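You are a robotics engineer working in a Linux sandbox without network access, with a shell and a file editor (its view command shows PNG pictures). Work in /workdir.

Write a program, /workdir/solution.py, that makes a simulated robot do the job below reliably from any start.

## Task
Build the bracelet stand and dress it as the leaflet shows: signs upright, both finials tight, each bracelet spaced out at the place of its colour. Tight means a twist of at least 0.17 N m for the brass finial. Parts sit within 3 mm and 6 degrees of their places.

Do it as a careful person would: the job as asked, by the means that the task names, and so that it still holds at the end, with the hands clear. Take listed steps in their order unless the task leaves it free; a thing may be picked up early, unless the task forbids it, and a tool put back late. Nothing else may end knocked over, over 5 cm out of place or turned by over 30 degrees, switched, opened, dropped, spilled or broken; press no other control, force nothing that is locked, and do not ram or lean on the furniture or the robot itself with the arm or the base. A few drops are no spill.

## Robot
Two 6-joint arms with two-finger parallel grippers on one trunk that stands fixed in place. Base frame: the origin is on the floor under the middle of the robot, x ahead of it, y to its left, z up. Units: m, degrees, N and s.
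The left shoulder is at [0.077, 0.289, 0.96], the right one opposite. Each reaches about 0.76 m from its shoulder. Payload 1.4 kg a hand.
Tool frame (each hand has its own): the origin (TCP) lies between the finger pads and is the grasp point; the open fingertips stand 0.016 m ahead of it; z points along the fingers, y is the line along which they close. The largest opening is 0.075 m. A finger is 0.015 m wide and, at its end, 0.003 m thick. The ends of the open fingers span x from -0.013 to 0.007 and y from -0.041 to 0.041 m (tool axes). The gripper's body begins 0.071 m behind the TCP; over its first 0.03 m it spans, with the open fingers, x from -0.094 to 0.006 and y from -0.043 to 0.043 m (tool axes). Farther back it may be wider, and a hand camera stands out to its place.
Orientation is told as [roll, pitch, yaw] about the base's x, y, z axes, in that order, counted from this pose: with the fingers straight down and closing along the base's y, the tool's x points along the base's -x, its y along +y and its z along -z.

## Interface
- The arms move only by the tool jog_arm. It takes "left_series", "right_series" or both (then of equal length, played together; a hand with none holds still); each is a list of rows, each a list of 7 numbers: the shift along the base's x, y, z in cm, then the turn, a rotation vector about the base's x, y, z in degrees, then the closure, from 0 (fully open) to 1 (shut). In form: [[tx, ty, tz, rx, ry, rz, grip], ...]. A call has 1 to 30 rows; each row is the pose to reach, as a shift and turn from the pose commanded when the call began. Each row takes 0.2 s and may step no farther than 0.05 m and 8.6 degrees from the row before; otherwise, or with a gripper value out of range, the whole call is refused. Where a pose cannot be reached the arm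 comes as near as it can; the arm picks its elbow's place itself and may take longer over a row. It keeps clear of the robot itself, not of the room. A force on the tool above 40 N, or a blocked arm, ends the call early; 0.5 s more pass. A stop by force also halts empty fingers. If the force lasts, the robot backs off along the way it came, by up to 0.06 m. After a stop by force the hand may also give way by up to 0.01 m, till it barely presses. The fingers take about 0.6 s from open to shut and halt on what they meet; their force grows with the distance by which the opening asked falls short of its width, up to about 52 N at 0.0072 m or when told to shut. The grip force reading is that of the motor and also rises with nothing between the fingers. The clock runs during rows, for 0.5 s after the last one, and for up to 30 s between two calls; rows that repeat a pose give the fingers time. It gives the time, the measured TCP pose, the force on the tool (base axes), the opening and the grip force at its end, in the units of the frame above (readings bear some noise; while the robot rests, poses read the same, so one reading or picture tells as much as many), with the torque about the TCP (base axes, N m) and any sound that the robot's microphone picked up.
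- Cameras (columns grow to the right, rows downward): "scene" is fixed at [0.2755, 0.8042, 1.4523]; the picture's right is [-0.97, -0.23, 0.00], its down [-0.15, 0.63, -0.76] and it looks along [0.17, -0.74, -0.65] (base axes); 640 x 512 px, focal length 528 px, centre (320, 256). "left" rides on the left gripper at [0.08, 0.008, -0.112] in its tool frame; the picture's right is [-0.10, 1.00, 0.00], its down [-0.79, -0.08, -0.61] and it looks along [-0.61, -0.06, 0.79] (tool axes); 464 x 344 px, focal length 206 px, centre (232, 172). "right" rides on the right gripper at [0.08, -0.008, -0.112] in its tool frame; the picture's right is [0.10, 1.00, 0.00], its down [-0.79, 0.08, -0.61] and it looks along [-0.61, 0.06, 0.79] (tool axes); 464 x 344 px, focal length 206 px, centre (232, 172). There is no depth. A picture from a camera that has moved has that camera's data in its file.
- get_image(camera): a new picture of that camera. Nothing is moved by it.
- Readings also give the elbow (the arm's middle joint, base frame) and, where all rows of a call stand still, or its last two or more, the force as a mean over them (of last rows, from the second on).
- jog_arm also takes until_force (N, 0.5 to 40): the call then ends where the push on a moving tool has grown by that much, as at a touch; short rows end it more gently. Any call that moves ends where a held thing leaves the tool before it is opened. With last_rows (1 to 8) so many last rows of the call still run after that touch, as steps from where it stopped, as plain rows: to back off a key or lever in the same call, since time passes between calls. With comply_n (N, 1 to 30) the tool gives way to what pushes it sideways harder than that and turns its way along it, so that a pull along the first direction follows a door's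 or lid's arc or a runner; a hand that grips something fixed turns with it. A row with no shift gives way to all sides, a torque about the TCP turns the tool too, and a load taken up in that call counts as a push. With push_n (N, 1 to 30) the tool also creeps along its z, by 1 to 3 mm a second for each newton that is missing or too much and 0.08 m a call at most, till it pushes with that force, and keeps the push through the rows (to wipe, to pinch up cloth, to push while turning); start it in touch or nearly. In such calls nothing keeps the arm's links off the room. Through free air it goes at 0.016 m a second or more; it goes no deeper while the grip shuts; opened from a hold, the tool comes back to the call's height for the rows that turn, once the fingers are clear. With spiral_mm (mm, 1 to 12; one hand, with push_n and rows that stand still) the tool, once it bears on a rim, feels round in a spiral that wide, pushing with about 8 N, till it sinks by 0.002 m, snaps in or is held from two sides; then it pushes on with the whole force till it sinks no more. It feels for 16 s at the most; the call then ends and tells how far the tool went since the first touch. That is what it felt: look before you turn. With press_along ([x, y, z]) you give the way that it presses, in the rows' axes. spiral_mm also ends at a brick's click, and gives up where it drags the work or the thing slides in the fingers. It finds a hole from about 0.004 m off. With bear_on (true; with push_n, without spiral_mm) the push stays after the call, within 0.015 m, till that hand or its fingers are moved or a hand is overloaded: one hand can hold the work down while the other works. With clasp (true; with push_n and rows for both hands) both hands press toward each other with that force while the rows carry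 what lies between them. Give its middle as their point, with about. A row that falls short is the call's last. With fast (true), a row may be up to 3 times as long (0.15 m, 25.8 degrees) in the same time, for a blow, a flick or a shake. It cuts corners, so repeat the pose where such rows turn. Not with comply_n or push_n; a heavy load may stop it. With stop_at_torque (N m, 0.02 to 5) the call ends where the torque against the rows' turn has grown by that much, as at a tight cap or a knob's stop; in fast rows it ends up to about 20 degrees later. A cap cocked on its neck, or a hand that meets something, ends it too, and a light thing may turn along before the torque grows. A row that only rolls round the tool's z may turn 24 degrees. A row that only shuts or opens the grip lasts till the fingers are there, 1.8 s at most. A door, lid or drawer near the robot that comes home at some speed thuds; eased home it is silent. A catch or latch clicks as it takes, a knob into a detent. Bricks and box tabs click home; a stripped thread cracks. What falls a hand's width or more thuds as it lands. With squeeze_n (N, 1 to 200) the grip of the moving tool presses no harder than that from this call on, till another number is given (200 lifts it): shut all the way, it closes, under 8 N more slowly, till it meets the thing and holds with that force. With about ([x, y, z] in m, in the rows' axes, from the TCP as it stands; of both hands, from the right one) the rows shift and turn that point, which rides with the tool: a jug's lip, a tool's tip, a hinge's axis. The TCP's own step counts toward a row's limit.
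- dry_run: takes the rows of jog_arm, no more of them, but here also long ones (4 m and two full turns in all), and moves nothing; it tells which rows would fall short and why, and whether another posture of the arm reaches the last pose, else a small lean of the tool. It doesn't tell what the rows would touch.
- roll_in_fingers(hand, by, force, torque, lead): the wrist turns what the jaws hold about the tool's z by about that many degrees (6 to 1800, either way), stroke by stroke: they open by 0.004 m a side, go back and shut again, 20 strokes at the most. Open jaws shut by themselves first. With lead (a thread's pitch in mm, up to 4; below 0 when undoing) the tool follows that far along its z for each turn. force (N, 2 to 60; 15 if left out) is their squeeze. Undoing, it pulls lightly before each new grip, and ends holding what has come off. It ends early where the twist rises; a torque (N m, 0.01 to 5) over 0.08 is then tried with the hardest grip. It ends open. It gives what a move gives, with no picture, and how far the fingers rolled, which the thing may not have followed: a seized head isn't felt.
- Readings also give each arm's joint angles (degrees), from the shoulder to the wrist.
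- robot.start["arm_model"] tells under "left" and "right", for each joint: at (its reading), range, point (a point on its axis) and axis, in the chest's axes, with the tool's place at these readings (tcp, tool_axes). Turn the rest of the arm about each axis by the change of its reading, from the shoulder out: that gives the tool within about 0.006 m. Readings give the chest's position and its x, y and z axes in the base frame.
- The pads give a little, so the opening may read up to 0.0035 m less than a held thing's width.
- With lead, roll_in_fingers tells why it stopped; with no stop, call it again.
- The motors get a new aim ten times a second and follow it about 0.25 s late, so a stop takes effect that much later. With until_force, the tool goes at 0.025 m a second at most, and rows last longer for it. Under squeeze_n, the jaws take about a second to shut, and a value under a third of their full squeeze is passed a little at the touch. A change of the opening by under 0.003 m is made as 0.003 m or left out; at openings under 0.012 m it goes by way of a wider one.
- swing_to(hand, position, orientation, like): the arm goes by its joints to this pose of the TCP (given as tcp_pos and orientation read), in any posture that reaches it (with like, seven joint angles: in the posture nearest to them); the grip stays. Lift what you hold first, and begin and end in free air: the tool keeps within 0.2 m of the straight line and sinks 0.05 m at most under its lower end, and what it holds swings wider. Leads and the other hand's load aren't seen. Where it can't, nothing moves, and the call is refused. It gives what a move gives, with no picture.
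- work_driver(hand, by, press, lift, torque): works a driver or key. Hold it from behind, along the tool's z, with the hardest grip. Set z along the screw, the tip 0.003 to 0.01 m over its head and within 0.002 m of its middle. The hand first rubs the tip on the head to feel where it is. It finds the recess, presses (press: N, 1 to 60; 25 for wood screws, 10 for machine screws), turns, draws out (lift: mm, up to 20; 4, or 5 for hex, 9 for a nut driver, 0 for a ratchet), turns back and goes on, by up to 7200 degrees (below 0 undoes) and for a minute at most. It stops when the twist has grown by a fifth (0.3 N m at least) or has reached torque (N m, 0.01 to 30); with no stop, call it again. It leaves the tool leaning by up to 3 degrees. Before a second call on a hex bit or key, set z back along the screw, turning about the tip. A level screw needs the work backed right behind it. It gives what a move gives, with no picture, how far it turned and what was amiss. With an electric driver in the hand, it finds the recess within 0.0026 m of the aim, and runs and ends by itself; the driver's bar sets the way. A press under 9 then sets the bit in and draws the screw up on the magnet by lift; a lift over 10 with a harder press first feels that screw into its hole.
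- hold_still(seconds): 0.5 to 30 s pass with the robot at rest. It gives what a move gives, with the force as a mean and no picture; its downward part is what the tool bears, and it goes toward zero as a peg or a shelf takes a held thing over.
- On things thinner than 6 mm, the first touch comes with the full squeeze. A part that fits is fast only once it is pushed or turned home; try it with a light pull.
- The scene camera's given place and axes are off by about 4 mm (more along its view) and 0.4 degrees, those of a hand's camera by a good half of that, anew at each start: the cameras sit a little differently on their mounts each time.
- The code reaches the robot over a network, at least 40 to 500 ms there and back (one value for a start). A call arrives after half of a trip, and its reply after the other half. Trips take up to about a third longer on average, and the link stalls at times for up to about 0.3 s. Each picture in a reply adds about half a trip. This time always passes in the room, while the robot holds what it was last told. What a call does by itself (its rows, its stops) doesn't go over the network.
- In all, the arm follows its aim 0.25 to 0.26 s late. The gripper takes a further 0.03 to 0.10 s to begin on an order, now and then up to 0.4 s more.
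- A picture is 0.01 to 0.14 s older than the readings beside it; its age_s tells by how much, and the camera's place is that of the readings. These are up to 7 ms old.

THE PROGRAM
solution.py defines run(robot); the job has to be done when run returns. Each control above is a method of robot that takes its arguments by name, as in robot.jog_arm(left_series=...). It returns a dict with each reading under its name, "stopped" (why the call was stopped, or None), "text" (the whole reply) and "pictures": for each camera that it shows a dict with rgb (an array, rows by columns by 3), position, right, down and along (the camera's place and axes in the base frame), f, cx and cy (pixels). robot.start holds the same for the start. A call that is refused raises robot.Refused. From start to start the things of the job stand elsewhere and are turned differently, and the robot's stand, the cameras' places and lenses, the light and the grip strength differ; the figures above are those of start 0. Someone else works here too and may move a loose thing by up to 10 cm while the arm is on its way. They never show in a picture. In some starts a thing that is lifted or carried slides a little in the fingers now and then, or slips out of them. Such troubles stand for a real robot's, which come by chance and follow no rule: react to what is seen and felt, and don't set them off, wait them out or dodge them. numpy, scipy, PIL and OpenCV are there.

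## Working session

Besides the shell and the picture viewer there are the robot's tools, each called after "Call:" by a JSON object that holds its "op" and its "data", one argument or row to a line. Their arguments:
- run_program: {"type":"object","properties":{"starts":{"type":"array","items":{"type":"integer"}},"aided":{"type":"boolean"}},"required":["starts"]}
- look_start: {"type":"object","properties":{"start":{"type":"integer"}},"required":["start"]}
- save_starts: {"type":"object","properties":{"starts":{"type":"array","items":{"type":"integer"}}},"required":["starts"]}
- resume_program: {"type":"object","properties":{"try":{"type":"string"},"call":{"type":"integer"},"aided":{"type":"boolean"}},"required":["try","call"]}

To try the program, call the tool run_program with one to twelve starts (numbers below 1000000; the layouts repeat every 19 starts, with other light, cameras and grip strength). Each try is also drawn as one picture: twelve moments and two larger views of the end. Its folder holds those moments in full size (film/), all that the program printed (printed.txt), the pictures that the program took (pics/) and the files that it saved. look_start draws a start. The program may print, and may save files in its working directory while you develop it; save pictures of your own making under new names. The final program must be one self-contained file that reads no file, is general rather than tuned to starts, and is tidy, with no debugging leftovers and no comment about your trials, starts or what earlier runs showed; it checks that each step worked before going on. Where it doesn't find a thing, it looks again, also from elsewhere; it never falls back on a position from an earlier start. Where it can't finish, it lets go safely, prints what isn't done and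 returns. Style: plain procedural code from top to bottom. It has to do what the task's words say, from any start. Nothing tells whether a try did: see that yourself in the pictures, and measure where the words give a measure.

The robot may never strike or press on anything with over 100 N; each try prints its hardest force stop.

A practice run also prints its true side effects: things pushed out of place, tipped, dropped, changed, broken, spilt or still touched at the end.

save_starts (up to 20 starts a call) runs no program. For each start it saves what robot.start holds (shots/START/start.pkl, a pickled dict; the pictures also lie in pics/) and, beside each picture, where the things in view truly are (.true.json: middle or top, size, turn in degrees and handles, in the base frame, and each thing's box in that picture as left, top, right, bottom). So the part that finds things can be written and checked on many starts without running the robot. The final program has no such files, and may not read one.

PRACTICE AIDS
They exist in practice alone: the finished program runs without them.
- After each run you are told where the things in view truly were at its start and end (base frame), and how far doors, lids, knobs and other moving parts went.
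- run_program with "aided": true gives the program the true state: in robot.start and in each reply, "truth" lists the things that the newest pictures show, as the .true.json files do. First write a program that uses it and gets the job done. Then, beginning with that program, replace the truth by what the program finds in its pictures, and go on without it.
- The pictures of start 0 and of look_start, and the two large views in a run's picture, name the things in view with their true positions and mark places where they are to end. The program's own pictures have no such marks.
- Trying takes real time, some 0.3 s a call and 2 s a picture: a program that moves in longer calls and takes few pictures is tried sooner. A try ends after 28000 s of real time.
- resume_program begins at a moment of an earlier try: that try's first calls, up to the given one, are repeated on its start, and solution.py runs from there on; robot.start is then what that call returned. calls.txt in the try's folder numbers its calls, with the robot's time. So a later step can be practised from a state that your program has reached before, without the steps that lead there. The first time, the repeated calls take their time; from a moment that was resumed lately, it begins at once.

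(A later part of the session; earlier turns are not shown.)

View /tmp/m0.png

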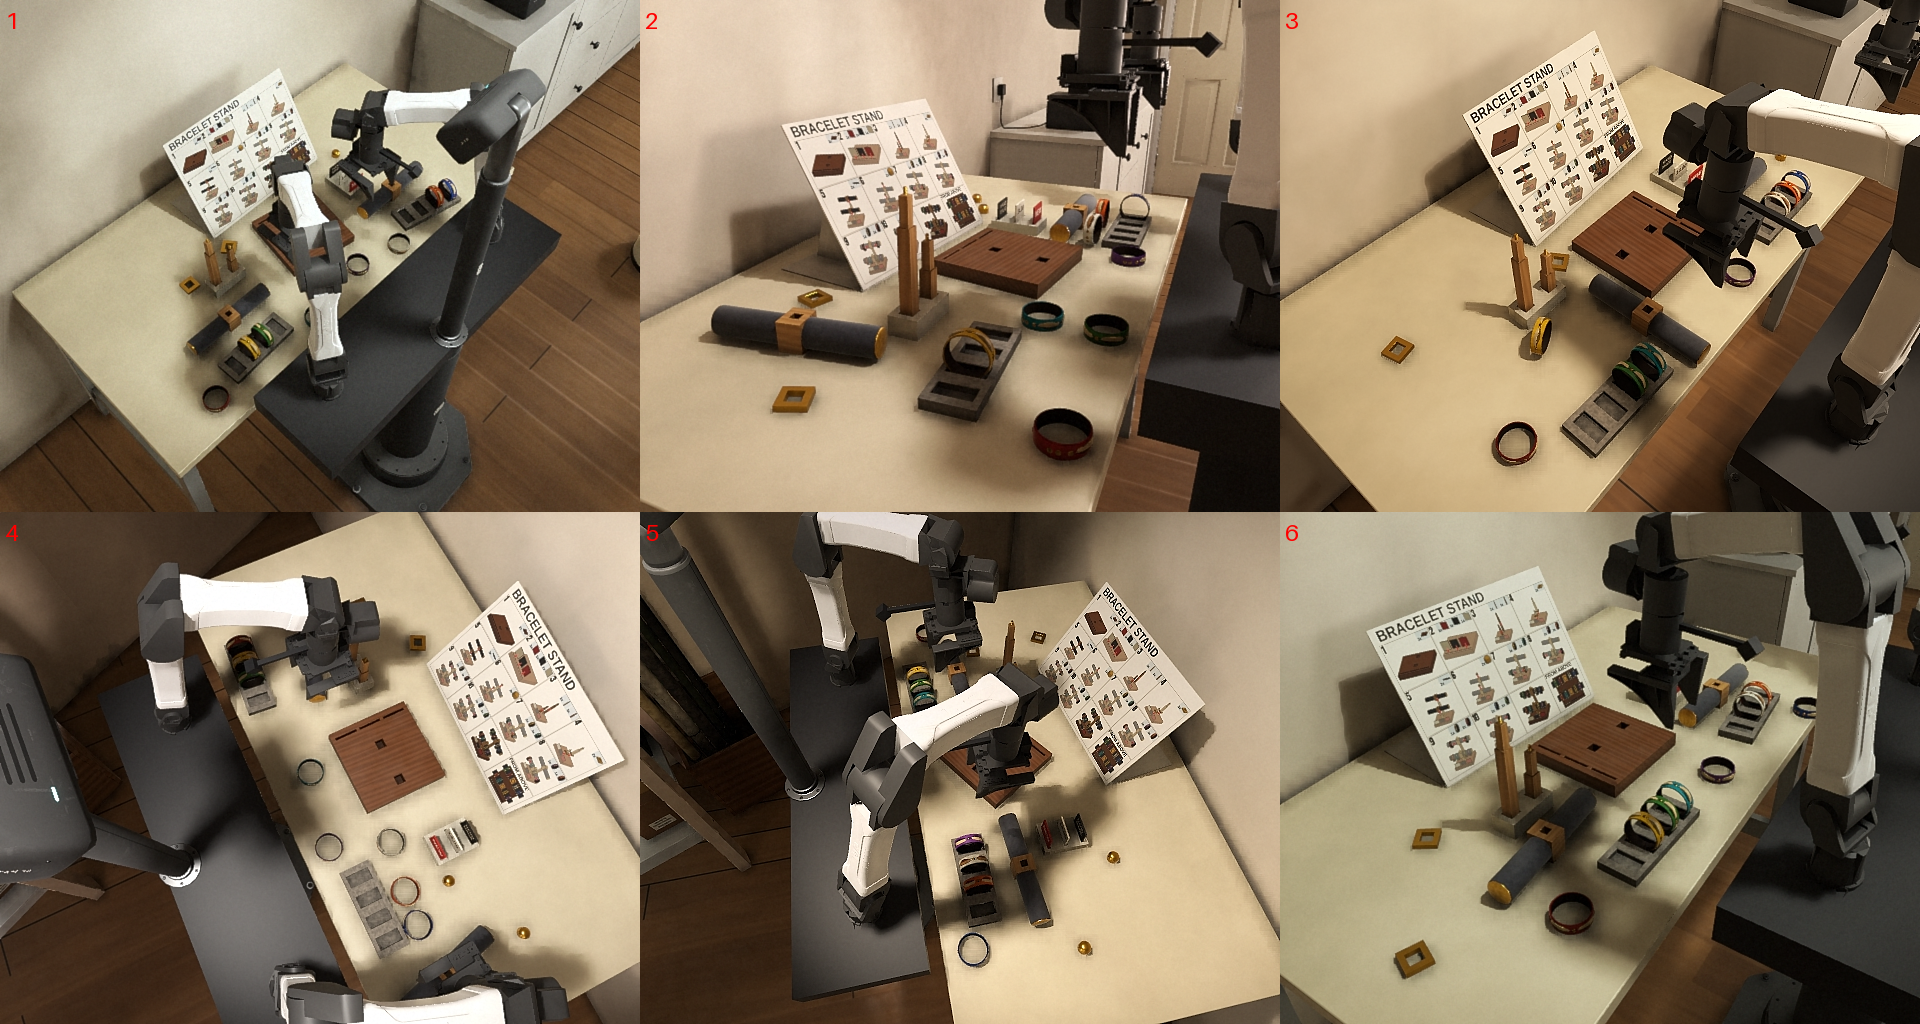

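View /tmp/m1.png

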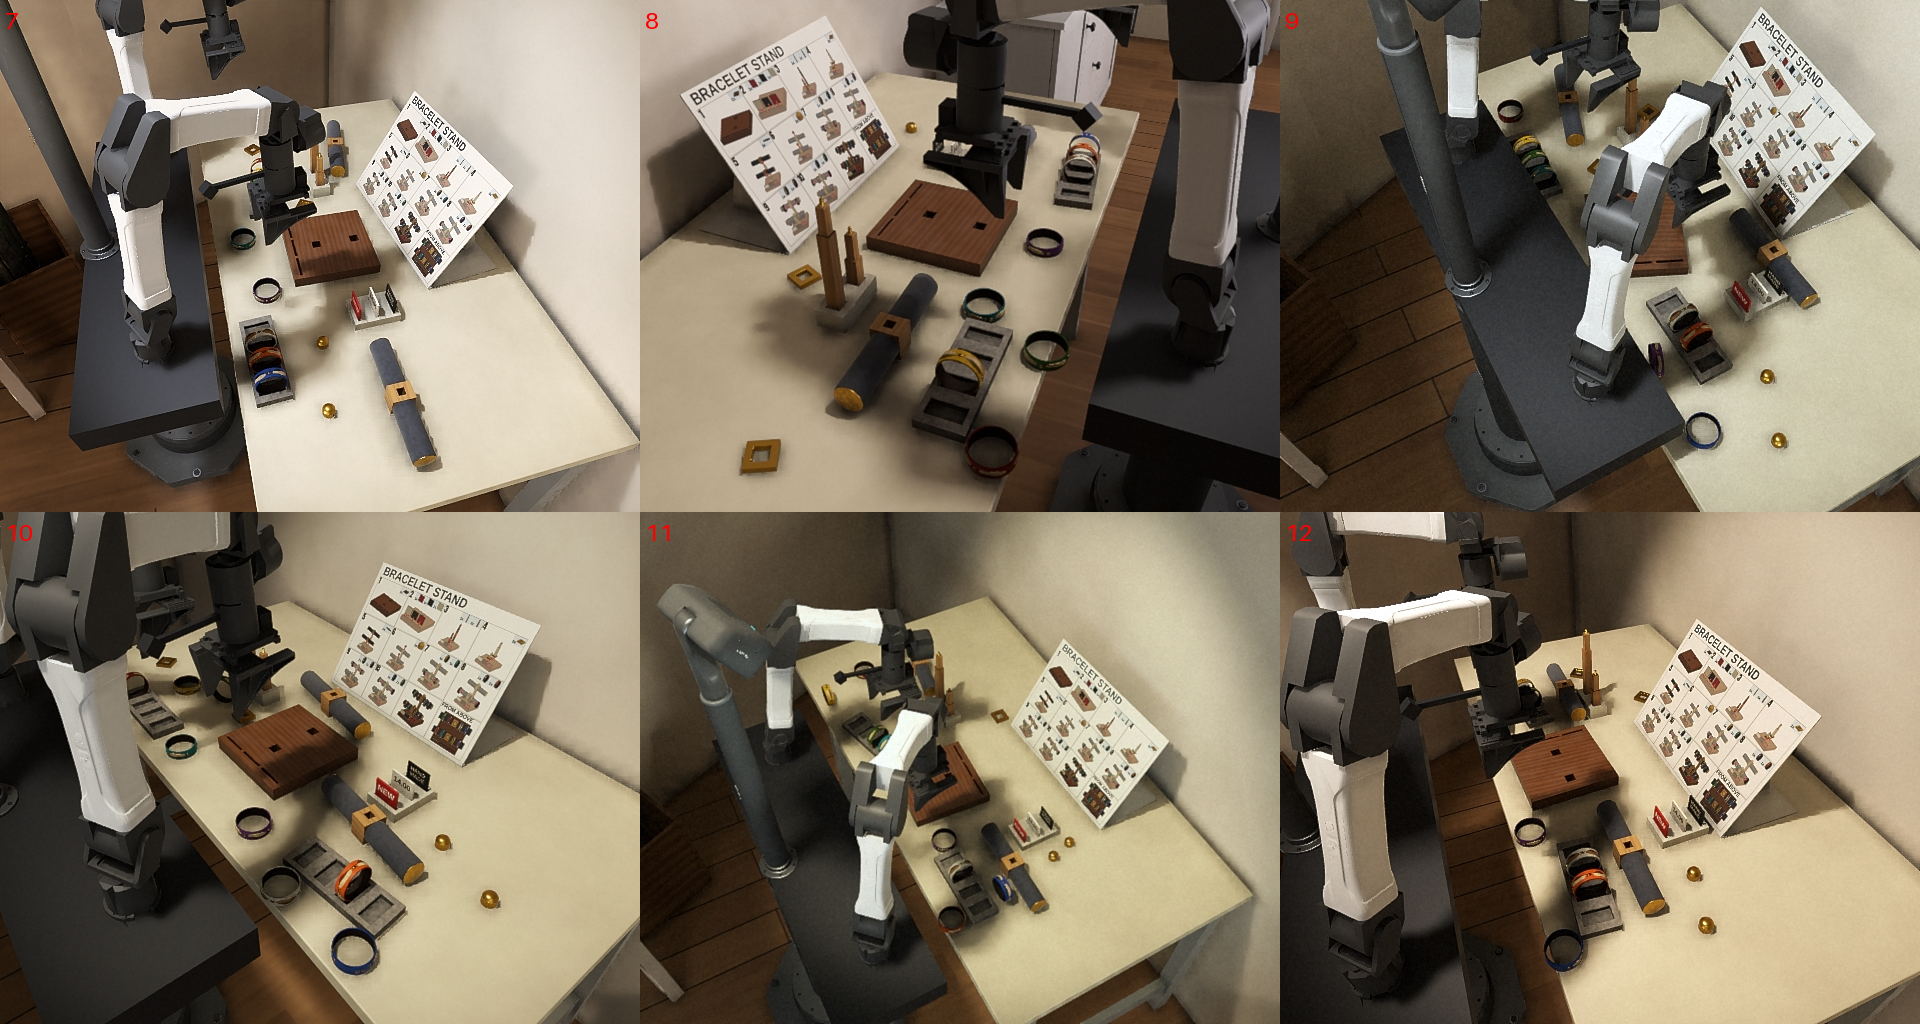

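View /tmp/m2.png

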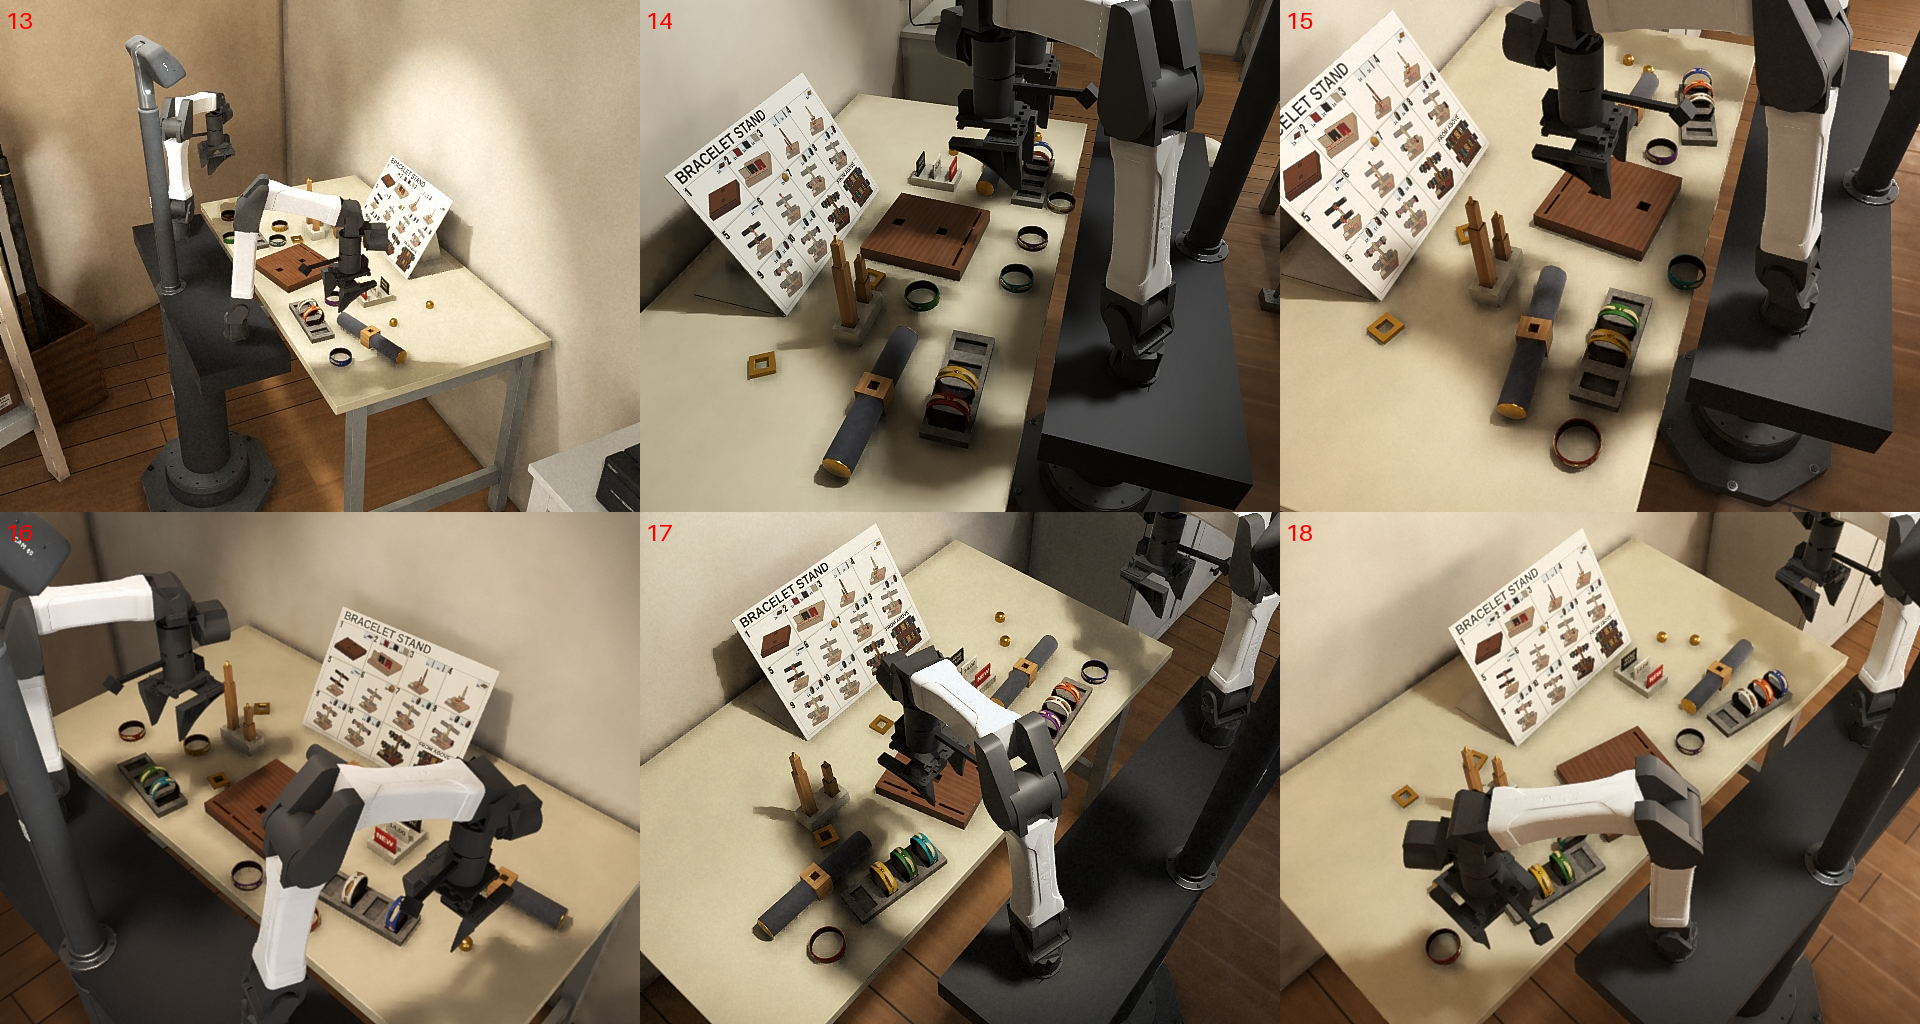

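```bash
cd /workdir; cat > lst.py <<'E'
import json,sys
def truth(s):
    T={}
    for c in ['scene','left','right']:
        for t in json.load(open(f'shots/{s}/pics/000_{c}.true.json'))['things']:
            T[(t['name'],tuple(t['centre']))]=t
    return sorted(T.values(),key=lambda t:(t['name'],t['centre'][1]))
if __name__=='__main__':
  names=set()
  for s in range(19):
    T=truth(s)
    print('--',s)
    last=None
    for t in T:
        names.add((t['name'],tuple(t['size']),tuple(k for k in t if k not in('name','centre','size','yaw','tilt','foot_top_z','box'))))
        n=t['name'].split()[-1] if 'post' not in t['name'] else t['name'].split()[0]
        if n!=last: print('\n ' if n in('bracelet',) else '',n,end=':')
        last=n
        print(' (%d,%d,%d y%d%s)'%(*[round(1000*v) for v in t['centre']],t['yaw'],' t%d'%t['tilt'] if t['tilt'] else ''),end='')
    print()
  for n in names: print(n)
E
python3 lst.py
```

```text
-- 0
 short: (605,150,809 y-90) plate: (610,-295,773 y-90) (650,-295,773 y-90) (570,-295,773 y-90) collar: (349,79,744 y-104) (734,279,744 y-11) tall: (605,210,852 y-90) bar: (502,-278,763 y101) (489,331,763 y101) base: (494,-24,754 y-90)
  bracelet: (398,-386,778 y-87) (377,-189,750 y-69 t90) (307,161,750 y171 t90) (385,226,778 y-90) (385,274,778 y-90) (375,412,750 y70 t90)
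-- 1
 short: (505,200,809 y-90) plate: (510,-245,773 y-90) (550,-245,773 y-90) (470,-245,773 y-90) collar: (582,150,744 y129) (563,307,744 y179) tall: (505,260,852 y-90) bar: (390,-308,763 y-90) (401,306,763 y-90) base: (469,-25,754 y80)
  bracelet: (276,-363,778 y-103) (285,-52,750 y-156 t90) (251,143,750 y166 t90) (299,286,778 y-87) (297,334,778 y-87) (264,472,750 y96 t90)
-- 2
 short: (505,200,809 y-90) plate: (510,-245,773 y-90) (550,-245,773 y-90) (470,-245,773 y-90) collar: (694,235,744 y-108) (547,467,744 y-67) tall: (505,260,852 y-90) bar: (402,-306,763 y-90) (627,359,763 y-171) base: (457,-31,754 y83)
  bracelet: (346,-324,772 y0) (260,-148,750 y33 t90) (337,153,750 y-175 t90) (242,155,750 y82 t90) (377,340,778 y-86) (240,404,750 y161 t90)
-- 3
 short: (605,350,809 y-90) plate: (610,-95,773 y-90) (650,-95,773 y-90) (570,-95,773 y-90) collar: (652,275,744 y32) (724,613,744 y103) tall: (605,410,852 y-90) bar: (492,-127,763 y-91) (424,280,763 y0) base: (553,125,754 y0)
  bracelet: (385,-174,778 y-90) (355,64,750 y12 t90) (362,362,778 y-92) (363,409,778 y-92) (537,439,772 y26) (438,598,750 y164 t90)
-- 4
 short: (505,250,809 y-90) plate: (510,-195,773 y-90) (550,-195,773 y-90) (470,-195,773 y-90) collar: (689,288,744 y63) (602,448,744 y89) tall: (505,310,852 y-90) bar: (361,-432,763 y-165) (420,368,763 y-107) base: (470,49,754 y-180)
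  bracelet: (364,-248,750 y36 t90) (253,-88,750 y-84 t90) (291,91,750 y-140 t90) (258,362,778 y-95) (262,410,778 y-95) (266,458,778 y-95)
-- 5
 short: (505,250,809 y-90) plate: (510,-195,773 y-90) (550,-195,773 y-90) (470,-195,773 y-90) collar: (435,439,744 y-6) (649,455,744 y-122) tall: (505,310,852 y-90) bar: (399,-253,763 y-88) (367,341,763 y-87) base: (410,49,754 y122)
  bracelet: (291,-278,778 y-90) (291,-182,778 y-90) (258,242,778 y-88) (256,290,778 y-88) (254,338,778 y-88) (307,541,750 y-140 t90)
-- 6
 short: (555,300,809 y-90) plate: (560,-145,773 y-90) (600,-145,773 y-90) (520,-145,773 y-90) collar: (651,461,744 y35) (493,637,744 y-112) tall: (555,360,852 y-90) bar: (445,-198,763 y-93) (471,376,763 y94) base: (547,94,754 y177)
  bracelet: (358,-207,778 y-85) (329,40,750 y-153 t90) (341,193,778 y-92) (343,241,778 y-92) (345,289,778 y-92) (360,464,750 y-140 t90)
-- 7
 short: (505,200,809 y-90) plate: (510,-245,773 y-90) (550,-245,773 y-90) (470,-245,773 y-90) collar: (447,148,744 y-124) (354,451,744 y31) tall: (505,260,852 y-90) bar: (488,-464,763 y-91) (600,371,763 y-103) base: (466,-29,754 y-92)
  bracelet: (255,-328,778 y-89) (291,-128,750 y-93 t90) (264,56,750 y-77 t90) (342,206,778 y-100) (350,253,778 y-100) (359,300,778 y-100)
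-- 8
 short: (555,250,809 y-90) plate: (560,-195,773 y-90) (600,-195,773 y-90) (520,-195,773 y-90) collar: (655,244,744 y64) (521,557,744 y116) tall: (555,310,852 y-90) bar: (458,-223,763 y-94) (456,333,763 y90) base: (493,34,754 y89)
  bracelet: (310,-247,778 y-84) (314,18,750 y37 t90) (357,210,750 y46 t90) (245,267,750 y171 t90) (335,374,778 y-90) (263,455,750 y171 t90)
-- 9
 short: (455,200,809 y-90) plate: (460,-245,773 y-90) (500,-245,773 y-90) (420,-245,773 y-90) collar: (345,211,744 y115) (538,313,744 y-162) tall: (455,260,852 y-90) bar: (540,-187,763 y91) (371,417,763 y-109) base: (321,6,754 y-24)
  bracelet: (203,-281,772 y-21) (295,-277,778 y-89) (207,220,778 y-94) (211,268,778 y-94) (214,316,778 y-94) (239,474,750 y7 t90)
-- 10
 short: (555,150,809 y-90) plate: (560,-295,773 y-90) (600,-295,773 y-90) (520,-295,773 y-90) collar: (472,117,744 y-2) (443,450,744 y-141) tall: (555,210,852 y-90) bar: (455,-321,763 y-97) (649,14,763 y81) base: (475,-50,754 y-90)
  bracelet: (347,-405,778 y-84) (305,-187,750 y-149 t90) (305,91,750 y88 t90) (474,201,772 y-149) (429,305,750 y-20 t90) (311,331,778 y-90)
-- 11
 short: (555,300,809 y-90) plate: (560,-145,773 y-90) (600,-145,773 y-90) (520,-145,773 y-90) collar: (691,242,744 y-92) (464,305,744 y-80) tall: (555,360,852 y-90) bar: (457,-215,763 y-91) (574,528,763 y79) base: (418,103,754 y86)
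  bracelet: (261,-267,750 y-180 t90) (347,-64,750 y-157 t90) (347,264,778 y-75) (335,311,778 y-75) (273,530,772 y178) (417,600,750 y-12 t90)
-- 12
 short: (605,300,809 y-90) plate: (610,-145,773 y-90) (650,-145,773 y-90) (570,-145,773 y-90) collar: (756,316,744 y127) (630,508,744 y-39) tall: (605,360,852 y-90) bar: (483,-177,763 y-93) (553,404,763 y-92) base: (446,121,754 y-178)
  bracelet: (387,-228,778 y-96) (325,-49,750 y-89 t90) (357,321,772 y176) (445,378,778 y-84) (440,426,778 y-84) (383,568,750 y-82 t90)
-- 13
 short: (555,300,809 y-90) plate: (560,-145,773 y-90) (600,-145,773 y-90) (520,-145,773 y-90) collar: (482,308,744 y173) (725,489,744 y-170) tall: (555,360,852 y-90) bar: (444,-348,763 y-73) (643,275,763 y-97) base: (398,117,754 y104)
  bracelet: (326,-207,778 y-92) (441,-107,750 y97 t90) (410,319,750 y-15 t90) (263,407,750 y-179 t90) (458,420,750 y91 t90) (310,581,750 y10 t90)
-- 14
 short: (505,200,809 y-90) plate: (510,-245,773 y-90) (550,-245,773 y-90) (470,-245,773 y-90) collar: (527,123,744 y81) (617,362,744 y33) tall: (505,260,852 y-90) bar: (382,-334,763 y-91) (414,377,763 y-92) base: (462,-28,754 y-93)
  bracelet: (285,-324,778 y-90) (251,-77,750 y101 t90) (259,51,750 y97 t90) (417,146,750 y131 t90) (298,337,778 y-88) (297,385,778 y-88)
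-- 15
 short: (505,250,809 y-90) plate: (510,-195,773 y-90) (550,-195,773 y-90) (470,-195,773 y-90) collar: (595,199,744 y131) (631,423,744 y-110) tall: (505,310,852 y-90) bar: (413,-214,763 y-95) (400,379,763 y-83) base: (379,55,754 y83)
  bracelet: (285,-290,778 y-76) (322,-117,750 y130 t90) (209,176,750 y-179 t90) (285,326,778 y-90) (285,374,778 y-90) (286,512,750 y148 t90)
-- 16
 short: (555,300,809 y-90) plate: (560,-145,773 y-90) (600,-145,773 y-90) (520,-145,773 y-90) collar: (425,263,744 y-108) (676,394,744 y-43) tall: (555,360,852 y-90) bar: (599,-370,763 y-86) (631,44,763 y91) base: (444,105,754 y-91)
  bracelet: (287,-144,750 y91 t90) (284,3,750 y-81 t90) (300,286,778 y-99) (307,334,778 y-99) (466,392,750 y112 t90) (389,547,750 y70 t90)
-- 17
 short: (605,250,809 y-90) plate: (610,-195,773 y-90) (650,-195,773 y-90) (570,-195,773 y-90) collar: (670,40,744 y-85) (552,323,744 y-20) tall: (605,310,852 y-90) bar: (510,-279,763 y-84) (484,409,763 y89) base: (477,57,754 y-166)
  bracelet: (387,-266,778 y-81) (373,-171,778 y-81) (371,234,778 y-100) (379,282,778 y-100) (387,329,778 y-100) (384,480,750 y22 t90)
-- 18
 short: (555,250,809 y-90) plate: (560,-195,773 y-90) (600,-195,773 y-90) (520,-195,773 y-90) collar: (663,233,744 y-162) (698,395,744 y-1) tall: (555,310,852 y-90) bar: (423,-312,763 y95) (463,364,763 y-92) base: (386,60,754 y-15)
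  bracelet: (314,-321,778 y-101) (353,-121,750 y31 t90) (363,236,772 y170) (328,300,778 y-102) (338,347,778 y-102) (382,550,750 y95 t90)
('square brass collar', (0.04, 0.04, 0.009), ())
('short oak post', (0.02, 0.02, 0.127), ())
('velvet bar', (0.25, 0.046, 0.046), ())
('weighted stand base', (0.204, 0.208, 0.028), ())
('wide laced bracelet', (0.02, 0.065, 0.065), ())
('tall oak post', (0.02, 0.02, 0.212), ())
('sign plate', (0.054, 0.004, 0.054), ())
```

Call:
{"op": "look_start", "data": {
  "start": 4
}}

```text
time_s: 0.0
left_tcp_pos: [0.3321, 0.2161, 0.9744]
left_orientation: [0.2, -0.1, -0.5]
left_wrist_force: [0.0, -0.7, -0.3]
left_torque: [0.02, -0.02, 0.0]
left_width: 0.075
left_grasp_force: 0.1
left_joint angles: [15.0, 12.0, 0.0, 92.6, 75.4, 90.3, 14.5]
left_elbow: [0.1321, 0.2811, 1.2181]
right_tcp_pos: [0.2849, -0.4223, 0.9703]
right_orientation: [-0.1, 1.5, -0.7]
right_wrist_force: [1.1, 0.5, 0.7]
right_torque: [0.01, 0.04, -0.04]
right_width: 0.075
right_grasp_force: 0.1
right_joint angles: [-24.2, 6.4, 0.0, 100.4, 74.6, 90.7, -23.5]
right_elbow: [0.1048, -0.3199, 1.222]
chest position: [0.0001, 0.0, 0.96]
chest axes: [[1.0, 0.0, 0.0], [0.0, 1.0, 0.0], [0.0, 0.0, 1.0]]
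pictures: runs/002_start4/pics/000_scene.png, runs/002_start4/pics/000_right.png, runs/002_start4/pics/000_left.png
```

View /workdir/runs/002_start4/pics/000_scene.png

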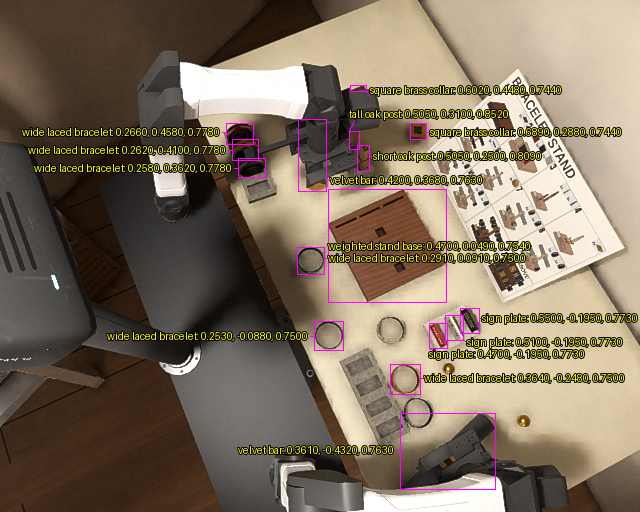

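```bash
cd /workdir; python3 -c "
import pickle, numpy as np
for s in range(19):
    d=pickle.load(open(f'shots/{s}/start.pkl','rb'))
    p=d['pictures']
    print(s,p['scene']['position'],p['scene']['f'],p['left']['f'],p['right']['f'],p['left']['rgb'].shape,d['chest position'],d['left_tcp_pos'],d['right_tcp_pos'])
    from scipy.spatial.transform import Rotation as R
    for h in ['left','right']:
        Rt=R.from_euler('xyz',d[h+'_orientation'],degrees=True).as_matrix()@np.diag([-1,1,-1])
        q=p[h]
        print('    ',h,np.round(Rt.T@(q['position']-d[h+'_tcp_pos']),4),np.round(Rt.T@q['along'],3),np.round(Rt.T@q['right'],3))
"
```

```text
0 [0.2755 0.8042 1.4523] 528.5 206.0 206.0 (344, 464, 3) [-0.0, -0.0, 0.9599] [0.3188, 0.1027, 0.9761] [0.2539, -0.4731, 0.9716]
     left [ 0.0798  0.008  -0.1126] [-0.61  -0.059  0.79 ] [-0.097  0.995 -0.002]
     right [ 0.08   -0.0093 -0.1118] [-0.61  0.06  0.79] [ 0.098  0.995 -0.   ]
1 [-0.3983  0.7987  2.3107] 703.4 206.0 206.0 (344, 464, 3) [0.0003, 0.0001, 0.96] [0.3054, 0.1352, 0.974] [0.3, -0.1417, 0.9742]
     left [ 0.0794  0.0081 -0.113 ] [-0.609 -0.06   0.791] [-0.097  0.995  0.001]
     right [ 0.0806 -0.008  -0.1119] [-0.608  0.06   0.792] [0.098 0.995 0.   ]
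2 [0.1349 0.9141 1.1595] 579.8 206.0 206.0 (344, 464, 3) [-0.0, 0.0001, 0.96] [0.2509, 0.1027, 1.013] [0.2671, -0.4562, 1.0045]
     left [ 0.0792  0.0074 -0.1128] [-0.607 -0.058  0.792] [-0.094  0.996  0.001]
     right [ 0.0804 -0.0068 -0.1119] [-0.607  0.059  0.793] [0.099 0.995 0.002]
3 [0.1006 0.8116 1.5916] 559.8 206.0 206.0 (344, 464, 3) [0.0001, 0.0, 0.9601] [0.3039, 0.254, 0.9739] [0.295, -0.4044, 0.9741]
     left [ 0.0793  0.0078 -0.1126] [-0.611 -0.059  0.789] [-0.097  0.995 -0.001]
     right [ 0.08   -0.0083 -0.1119] [-0.61  0.06  0.79] [0.098 0.995 0.   ]
4 [ 0.1727 -0.2042  1.9001] 498.7 206.0 206.0 (344, 464, 3) [0.0001, 0.0, 0.96] [0.3321, 0.2161, 0.9744] [0.2849, -0.4223, 0.9703]
     left [ 0.0797  0.0082 -0.1128] [-0.61 -0.06  0.79] [-0.097  0.995  0.001]
     right [ 0.0789 -0.009  -0.1118] [-0.609  0.06   0.791] [0.099 0.995 0.002]
5 [ 0.1992 -0.5446  1.7305] 446.6 206.0 206.0 (344, 464, 3) [0.0, 0.0, 0.96] [0.2868, 0.1701, 1.029] [0.3112, -0.1163, 0.9756]
     left [ 0.0799  0.0082 -0.1125] [-0.608 -0.059  0.792] [-0.098  0.995 -0.   ]
     right [ 0.0797 -0.0086 -0.1119] [-0.608  0.06   0.791] [0.099 0.995 0.   ]
6 [4.0000e-04 9.2680e-01 1.4366e+00] 623.8 206.0 206.0 (344, 464, 3) [-0.0001, -0.0002, 0.9599] [0.3296, 0.2183, 0.9739] [0.2892, -0.4241, 0.972]
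     left [ 0.0793  0.0079 -0.1128] [-0.609 -0.06   0.791] [-0.096  0.995  0.002]
     right [ 0.0809 -0.0081 -0.1119] [-0.609  0.058  0.791] [0.098 0.995 0.003]
7 [ 0.2306 -0.8558  1.6211] 486.3 206.0 206.0 (344, 464, 3) [-0.0, -0.0002, 0.9599] [0.2685, 0.457, 1.017] [0.2961, -0.1495, 0.9743]
     left [ 0.08    0.008  -0.1129] [-0.608 -0.06   0.791] [-0.096  0.995  0.002]
     right [ 0.0785 -0.0084 -0.1116] [-0.608  0.06   0.791] [0.099 0.995 0.001]
8 [0.1283 0.9169 1.4111] 644.9 206.0 206.0 (344, 464, 3) [0.0001, -0.0002, 0.96] [0.3222, 0.2315, 0.9748] [0.282, -0.4365, 0.9757]
     left [ 0.0794  0.008  -0.1125] [-0.609 -0.06   0.791] [-0.098  0.995  0.   ]
     right [ 0.0799 -0.0092 -0.1115] [-0.61   0.059  0.79 ] [0.097 0.995 0.001]
9 [-0.1578 -0.7446  1.9859] 703.4 206.0 206.0 (344, 464, 3) [0.0002, -0.0001, 0.9599] [0.2861, 0.1718, 1.0261] [0.3145, -0.1121, 0.9747]
     left [ 0.0796  0.0075 -0.1127] [-0.61  -0.062  0.79 ] [-0.097  0.995  0.003]
     right [ 0.0793 -0.0066 -0.1119] [-0.609  0.058  0.791] [0.098 0.995 0.002]
10 [-0.0149 -0.7746  1.4235] 532.1 206.0 206.0 (344, 464, 3) [-0.0001, 0.0002, 0.9598] [0.2582, 0.0832, 1.0032] [0.287, -0.1691, 1.007]
     left [ 0.0796  0.0076 -0.113 ] [-0.609 -0.06   0.791] [-0.098  0.995  0.001]
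     right [ 0.0782 -0.0076 -0.1117] [-0.609  0.059  0.791] [ 0.097  0.995 -0.   ]
11 [-0.085  -0.9329  2.256 ] 703.4 206.0 206.0 (344, 464, 3) [0.0001, 0.0001, 0.96] [0.3187, 0.2358, 0.9742] [0.2667, -0.0448, 0.9757]
     left [ 0.0795  0.0081 -0.1129] [-0.608 -0.06   0.791] [-0.098  0.995  0.001]
     right [ 0.0788 -0.0092 -0.112 ] [-0.608  0.059  0.791] [0.097 0.995 0.   ]
12 [ 0.231  -0.6647  1.4763] 457.1 206.0 206.0 (344, 464, 3) [-0.0001, 0.0, 0.9601] [0.3101, 0.2478, 1.0081] [0.2692, -0.0469, 0.9747]
     left [ 0.0794  0.0077 -0.1126] [-0.611 -0.058  0.79 ] [-0.098  0.995 -0.002]
     right [ 0.0804 -0.0081 -0.112 ] [-0.61   0.061  0.79 ] [ 0.098  0.995 -0.001]
13 [-0.3448 -1.7779  2.0013] 703.4 206.0 206.0 (344, 464, 3) [0.0001, -0.0001, 0.96] [0.2161, 0.5087, 0.9988] [0.297, -0.4071, 0.9713]
     left [ 0.0792  0.0076 -0.1127] [-0.608 -0.06   0.792] [-0.098  0.995  0.   ]
     right [ 0.0795 -0.0066 -0.1118] [-0.608  0.06   0.792] [0.098 0.995 0.   ]
14 [0.169  0.8121 1.4551] 544.0 206.0 206.0 (344, 464, 3) [0.0, -0.0001, 0.96] [0.2575, 0.0949, 1.0294] [0.2562, -0.095, 1.0263]
     left [ 0.0797  0.0075 -0.1124] [-0.607 -0.059  0.792] [-0.097  0.995  0.   ]
     right [ 0.0785 -0.0084 -0.1117] [-0.608  0.059  0.792] [ 0.097  0.995 -0.   ]
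15 [0.1621 0.8283 1.5203] 600.0 206.0 206.0 (344, 464, 3) [-0.0001, -0.0001, 0.9601] [0.3287, 0.2184, 0.9743] [0.2824, -0.4282, 0.9724]
     left [ 0.0797  0.0077 -0.1124] [-0.61 -0.06  0.79] [-0.097  0.995  0.001]
     right [ 0.0786 -0.0081 -0.1117] [-0.61   0.059  0.791] [ 0.097  0.995 -0.   ]
16 [-0.2589 -0.7199  1.8118] 703.4 206.0 206.0 (344, 464, 3) [0.0001, 0.0001, 0.96] [0.2767, 0.1867, 1.023] [0.2922, -0.4158, 0.9701]
     left [ 0.0792  0.0077 -0.1124] [-0.61  -0.058  0.791] [-0.096  0.995 -0.001]
     right [ 0.0802 -0.0082 -0.1119] [-0.609  0.061  0.791] [ 0.098  0.995 -0.001]
17 [-0.1195  0.7214  1.9485] 703.4 206.0 206.0 (344, 464, 3) [0.0001, 0.0001, 0.9599] [0.3428, 0.1981, 0.9753] [0.2763, -0.4369, 0.9963]
     left [ 0.0798  0.0078 -0.113 ] [-0.61  -0.059  0.79 ] [-0.098  0.995 -0.001]
     right [ 0.0787 -0.0076 -0.1118] [-0.609  0.06   0.791] [ 0.097  0.995 -0.001]
18 [-0.1584  0.7143  1.9619] 703.4 206.0 206.0 (344, 464, 3) [0.0, -0.0002, 0.9601] [0.2426, 0.4867, 0.9746] [0.2804, -0.4385, 0.9733]
     left [ 0.0796  0.0079 -0.1128] [-0.61 -0.06  0.79] [-0.099  0.995 -0.001]
     right [ 0.0785 -0.008  -0.1116] [-0.61  0.06  0.79] [ 0.098  0.995 -0.   ]
```

```bash
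cd /workdir; mkdir -p dev; cat > dev/util.py <<'E'
import json,pickle,numpy as np,cv2,os,glob
from scipy.spatial.transform import Rotation as Rot
np.set_printoptions(precision=4,suppress=True,linewidth=160)
def start(s): return pickle.load(open(f'/workdir/shots/{s}/start.pkl','rb'))
def truth(s):
    T={}
    for c in ['scene','left','right']:
        for t in json.load(open(f'/workdir/shots/{s}/pics/000_{c}.true.json'))['things']:
            T[(t['name'],tuple(t['centre']))]=t
    return sorted(T.values(),key=lambda t:(t['name'],t['centre'][1]))
def ray(p,u,v):
    return np.array(p['along'])+np.array(p['right'])*(u-p['cx'])/p['f']+np.array(p['down'])*(v-p['cy'])/p['f']
def onz(p,u,v,z):
    d=ray(p,u,v); o=np.array(p['position']); return o+d*(z-o[2])/d[2]
def save(img,name,scale=1,interp=cv2.INTER_CUBIC):
    if scale!=1: img=cv2.resize(img,None,fx=scale,fy=scale,interpolation=interp)
    cv2.imwrite(name,img[...,::-1] if img.ndim==3 else img)
def grid(ims,n):
    ims=list(ims)
    while len(ims)%n: ims.append(np.zeros_like(ims[0]))
    return np.vstack([np.hstack(ims[i:i+n]) for i in range(0,len(ims),n)])
E
python3 -c "
import sys; sys.path.insert(0,'dev')
from util import *
d=start(0); p=d['pictures']['scene']
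print(onz(p,138,291,.74),onz(p,254,186,.74),onz(p,64,265,.74), onz(p,428,119,.74), onz(p,208,97,.74))
for z in (.9,.95,1.0): print(onz(p,35,152,z),onz(p,187,68,z))
for s in (0,1,2):
    m=start(s)['arm_model']['left']
    P=np.array(m['point']); print(m['at'],np.linalg.norm(np.diff(P,axis=0),axis=1), np.array(m['tool_axes'])@(np.array(m['tcp'])-P[6]),np.array(m['tool_axes'])@(np.array(m['tcp'])-P[5]))
"
```

```text
[0.7866 0.1681 0.74  ] [ 0.688  -0.2377  0.74  ] [0.9709 0.133  0.74  ] [ 0.2977 -0.7088  0.74  ] [ 1.0026 -0.7061  0.74  ]
[ 1.0867 -0.0231  0.9   ] [ 0.9712 -0.5351  0.9   ]
[1.0132 0.0518 0.95  ] [ 0.9083 -0.4138  0.95  ]
[0.9398 0.1267 1.    ] [ 0.8453 -0.2926  1.    ]
[33.33, 19.28, 0.0, 82.75, 77.39, 90.29, 32.43] [0.0455 0.     0.264  0.2523 0.0839 0.053 ] [0.044  0.0001 0.131 ] [0.0773 0.0212 0.1663]
[29.85, 13.31, 0.0, 90.97, 75.63, 90.15, 28.87] [0.0455 0.     0.264  0.2522 0.0839 0.053 ] [0.044  0.0001 0.131 ] [0.0786 0.0191 0.1663]
[39.7, 7.63, 0.0, 88.96, 82.97, 89.26, 39.04] [0.0455 0.     0.264  0.2522 0.0839 0.053 ] [ 0.044  -0.0001  0.131 ] [0.0747 0.0248 0.1663]
```

```bash
cd /workdir; cat > dev/kin.py <<'E'
import numpy as np
from scipy.spatial.transform import Rotation as Rot
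FLIP = np.diag([-1.0, 1.0, -1.0])
SIDE = {"left": 1.0, "right": -1.0}
LIMITS = np.array([[-148, 173], [-88, 118], [2, 175], [-88, 88], [2, 178], [-118, 118]], float)
UPPER, FORE, FORE_BEND, WRIST, HAND_Z, HAND_X = 0.264, 0.2522, 13.76, 0.074, 0.1663, 0.044
def rot(v):
    return Rot.from_rotvec(v, degrees=True).as_matrix()
def pose(R=np.eye(3), p=(0, 0, 0)):
    T = np.eye(4); T[:3, :3] = R; T[:3, 3] = p
    return T
def forward(hand, q):
    s = SIDE[hand]
    R = rot([0, 0, -s * q[0]])
    p = np.array([0.06, 0.3 * s, 0.96]) + R @ [0.02, 0, 0]
    p = p + R @ rot([0, q[1], 0]) @ [0, 0, UPPER]
    p = p + R @ rot([0, q[1] + q[2] - FORE_BEND, 0]) @ [0, 0, FORE]
    R = R @ rot([0, q[1] + q[2] + q[3], 0])
    p = p + R @ [0, 0, WRIST]
    R = R @ rot([-s * (q[4] - 90), 0, 0]) @ rot([0, 0, -s * q[5]])
    return pose(R, p + R @ [HAND_X, 0, HAND_Z])
def inverse(hand, T):
    s = SIDE[hand]
    R = T[:3, :3]
    w = T[:3, 3] - R @ [HAND_X, 0, HAND_Z] - [0.06, 0.3 * s, 0.96]
    head = np.degrees(np.arctan2(w[1], w[0]))
    A = rot([0, 0, -head]) @ R
    pitch = np.degrees(np.arctan2(A[0, 2], A[2, 2])) % 360
    side = np.degrees(np.arcsin(np.clip(-A[1, 2], -1, 1)))
    roll = np.degrees(np.arctan2(A[1, 0], A[1, 1]))
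    r = np.hypot(w[0], w[1]) - 0.02 - WRIST * np.sin(np.radians(pitch))
    z = w[2] - WRIST * np.cos(np.radians(pitch))
    c = (r * r + z * z - UPPER ** 2 - FORE ** 2) / (2 * UPPER * FORE)
    if abs(c) > 1:
        return None
    bend = np.arccos(c)
    lean = np.degrees(np.arctan2(r, z) - np.arctan2(FORE * np.sin(bend), UPPER + FORE * np.cos(bend)))
    elbow = np.degrees(bend) + FORE_BEND
    return np.array([-s * head, lean, elbow, pitch - lean - elbow, 90 - s * side, -s * roll])
E
python3 -c "
import sys; sys.path.insert(0,'dev')
from util import *; from kin import *
for s in range(4):
  d=start(s)
  for h in SIDE:
    m=d['arm_model'][h]; q=np.delete(m['at'],2)
    T=forward(h,q); Tr=pose(Rot.from_euler('xyz',d[h+'_orientation'],degrees=True).as_matrix()@FLIP,d[h+'_tcp_pos'])
    print(h,(T[:3,3]-Tr[:3,3])*1000,Rot.from_matrix(T[:3,:3]@np.array(m['tool_axes'])).as_rotvec(degrees=True),inverse(h,T)-q)
"
```

```text
left [-0.1332 -0.0394 -0.0732] [-0.0026 -0.0056  0.0011] [ 0.  0.  0. -0.  0. -0.]
right [-0.1403 -0.1038  0.1401] [-0.0005  0.0097 -0.0008] [-0.  0.  0.  0.  0. -0.]
left [-0.0561  0.014   0.2045] [ 0.0035 -0.003  -0.0001] [ 0. -0.  0. -0.  0.  0.]
right [-0.1041  0.0125  0.0348] [ 0.0027  0.0019 -0.0022] [-0.  0.  0. -0.  0. -0.]
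left [ 0.0336 -0.0248 -0.043 ] [-0.0032  0.0003 -0.0039] [-0.  0. -0.  0.  0.  0.]
right [-0.1406  0.0101  0.0832] [ 0.0023 -0.0029 -0.004 ] [-0. -0.  0. -0.  0. -0.]
left [ 0.0366 -0.0567  0.1122] [0.0023 0.0109 0.0023] [-0. -0.  0. -0.  0. -0.]
right [ 0.2077  0.1688 -0.0527] [ 0.0033 -0.0058 -0.0013] [-0. -0. -0. -0.  0. -0.]
```

```bash
cd /workdir; cat > dev/ex1.py <<'E'
import pickle, time
LOG=[]
CAM={"left":pose(np.array([[-0.0975,0.9952,0],[-0.787,-0.0771,-0.612],[-0.609,-0.0597,0.791]]).T,[0.08,0.008,-0.112]),
     "right":pose(np.array([[0.0975,0.9952,0],[-0.787,0.0771,-0.612],[-0.609,0.0597,0.791]]).T,[0.08,-0.008,-0.112])}
def tcp(r,h): return pose(Rot.from_euler('xyz',r[h+'_orientation'],degrees=True).as_matrix()@FLIP,r[h+'_tcp_pos'])
def tool(head,tilt,roll=0):
    return rot([0,0,head])@rot([0,-tilt,0])@FLIP@rot([0,0,roll])
def run(robot):
    cmd={h:tcp(robot.start,h) for h in SIDE}
    def go(h,T,grip=0,show=False):
        d=T[:3,3]-cmd[h][:3,3]; w=Rot.from_matrix(T[:3,:3]@cmd[h][:3,:3].T).as_rotvec(degrees=True)
        n=int(max(np.linalg.norm(d)/0.04,np.linalg.norm(w)/8,1))+1
        rows=[[*(d*100*k/n),*(w*k/n),grip] for k in range(1,n+1)]
        t=time.time()
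        r=robot.jog_arm(**{h+'_series':[[float(x) for x in row] for row in rows]})
        cmd[h]=T
        M=tcp(r,h)
        print(h,'ik',inverse(h,T),'err',np.round((M[:3,3]-T[:3,3])*1000,1),np.round(Rot.from_matrix(M[:3,:3]@T[:3,:3].T).as_rotvec(degrees=True),1),r['stopped'],r['time_s'],list(r['pictures']),round(time.time()-t,2),r[h+'_wrist_force'])
        if show: print(r['text'])
        return r
    def snap(c):
        t=time.time()
        r=robot.get_image(camera=c); LOG.append(r); print('snap',len(LOG)-1,c,round(time.time()-t,2))
        if len(LOG)==1: print(r['text'],r.keys())
    go('left',pose(tool(-20,30),[0.45,0.15,1.05]),show=True)
    go('left',pose(tool(-25,45),[0.62,0.10,1.03]));snap('left')
    go('left',pose(tool(-25,50),[0.72,0.06,0.97]));snap('left')
    go('left',pose(tool(-25,45),[0.70,0.06,0.87]));snap('left')
    go('left',pose(tool(-25,45),[0.55,0.05,1.0]))
    go('left',pose(tool(-25,20),[0.45,0.05,0.9]));snap('left')
    go('left',pose(tool(-25,30),[0.52,0.0,0.85]));snap('left')
    go('left',pose(tool(0,30),[0.45,0.2,0.95]));snap('left')
    go('left',pose(tool(0,60),[0.53,0.18,0.90]));snap('left')
    go('left',pose(tool(0,30),[0.45,0.3,0.9]));snap('left')
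    go('left',pose(tool(0,10),[0.36,0.3,0.86]));snap('left')
    go('left',pose(tool(0,0),[0.30,0.45,1.05]))
    go('right',pose(tool(10,30),[0.5,-0.3,0.98]));snap('right')
    go('right',pose(tool(0,45),[0.66,-0.2,0.95]));snap('right')
    go('right',pose(tool(0,45),[0.66,-0.18,0.83]));snap('right')
    go('right',pose(tool(0,45),[0.66,-0.25,0.9]))
    go('right',pose(tool(-10,40),[0.64,-0.42,0.82]));snap('right')
    go('right',pose(tool(0,40),[0.55,-0.3,0.86]));snap('right')
    go('right',pose(tool(0,0),[0.35,-0.3,0.86]));snap('right');snap('scene')
    r=robot.dry_run(right_series=[[60,0,0,0,0,0,0]]);print(r)
    pickle.dump(LOG,open('log.pkl','wb'))
E
cat dev/kin.py dev/ex1.py > solution.py
```

```text
(no output)
```

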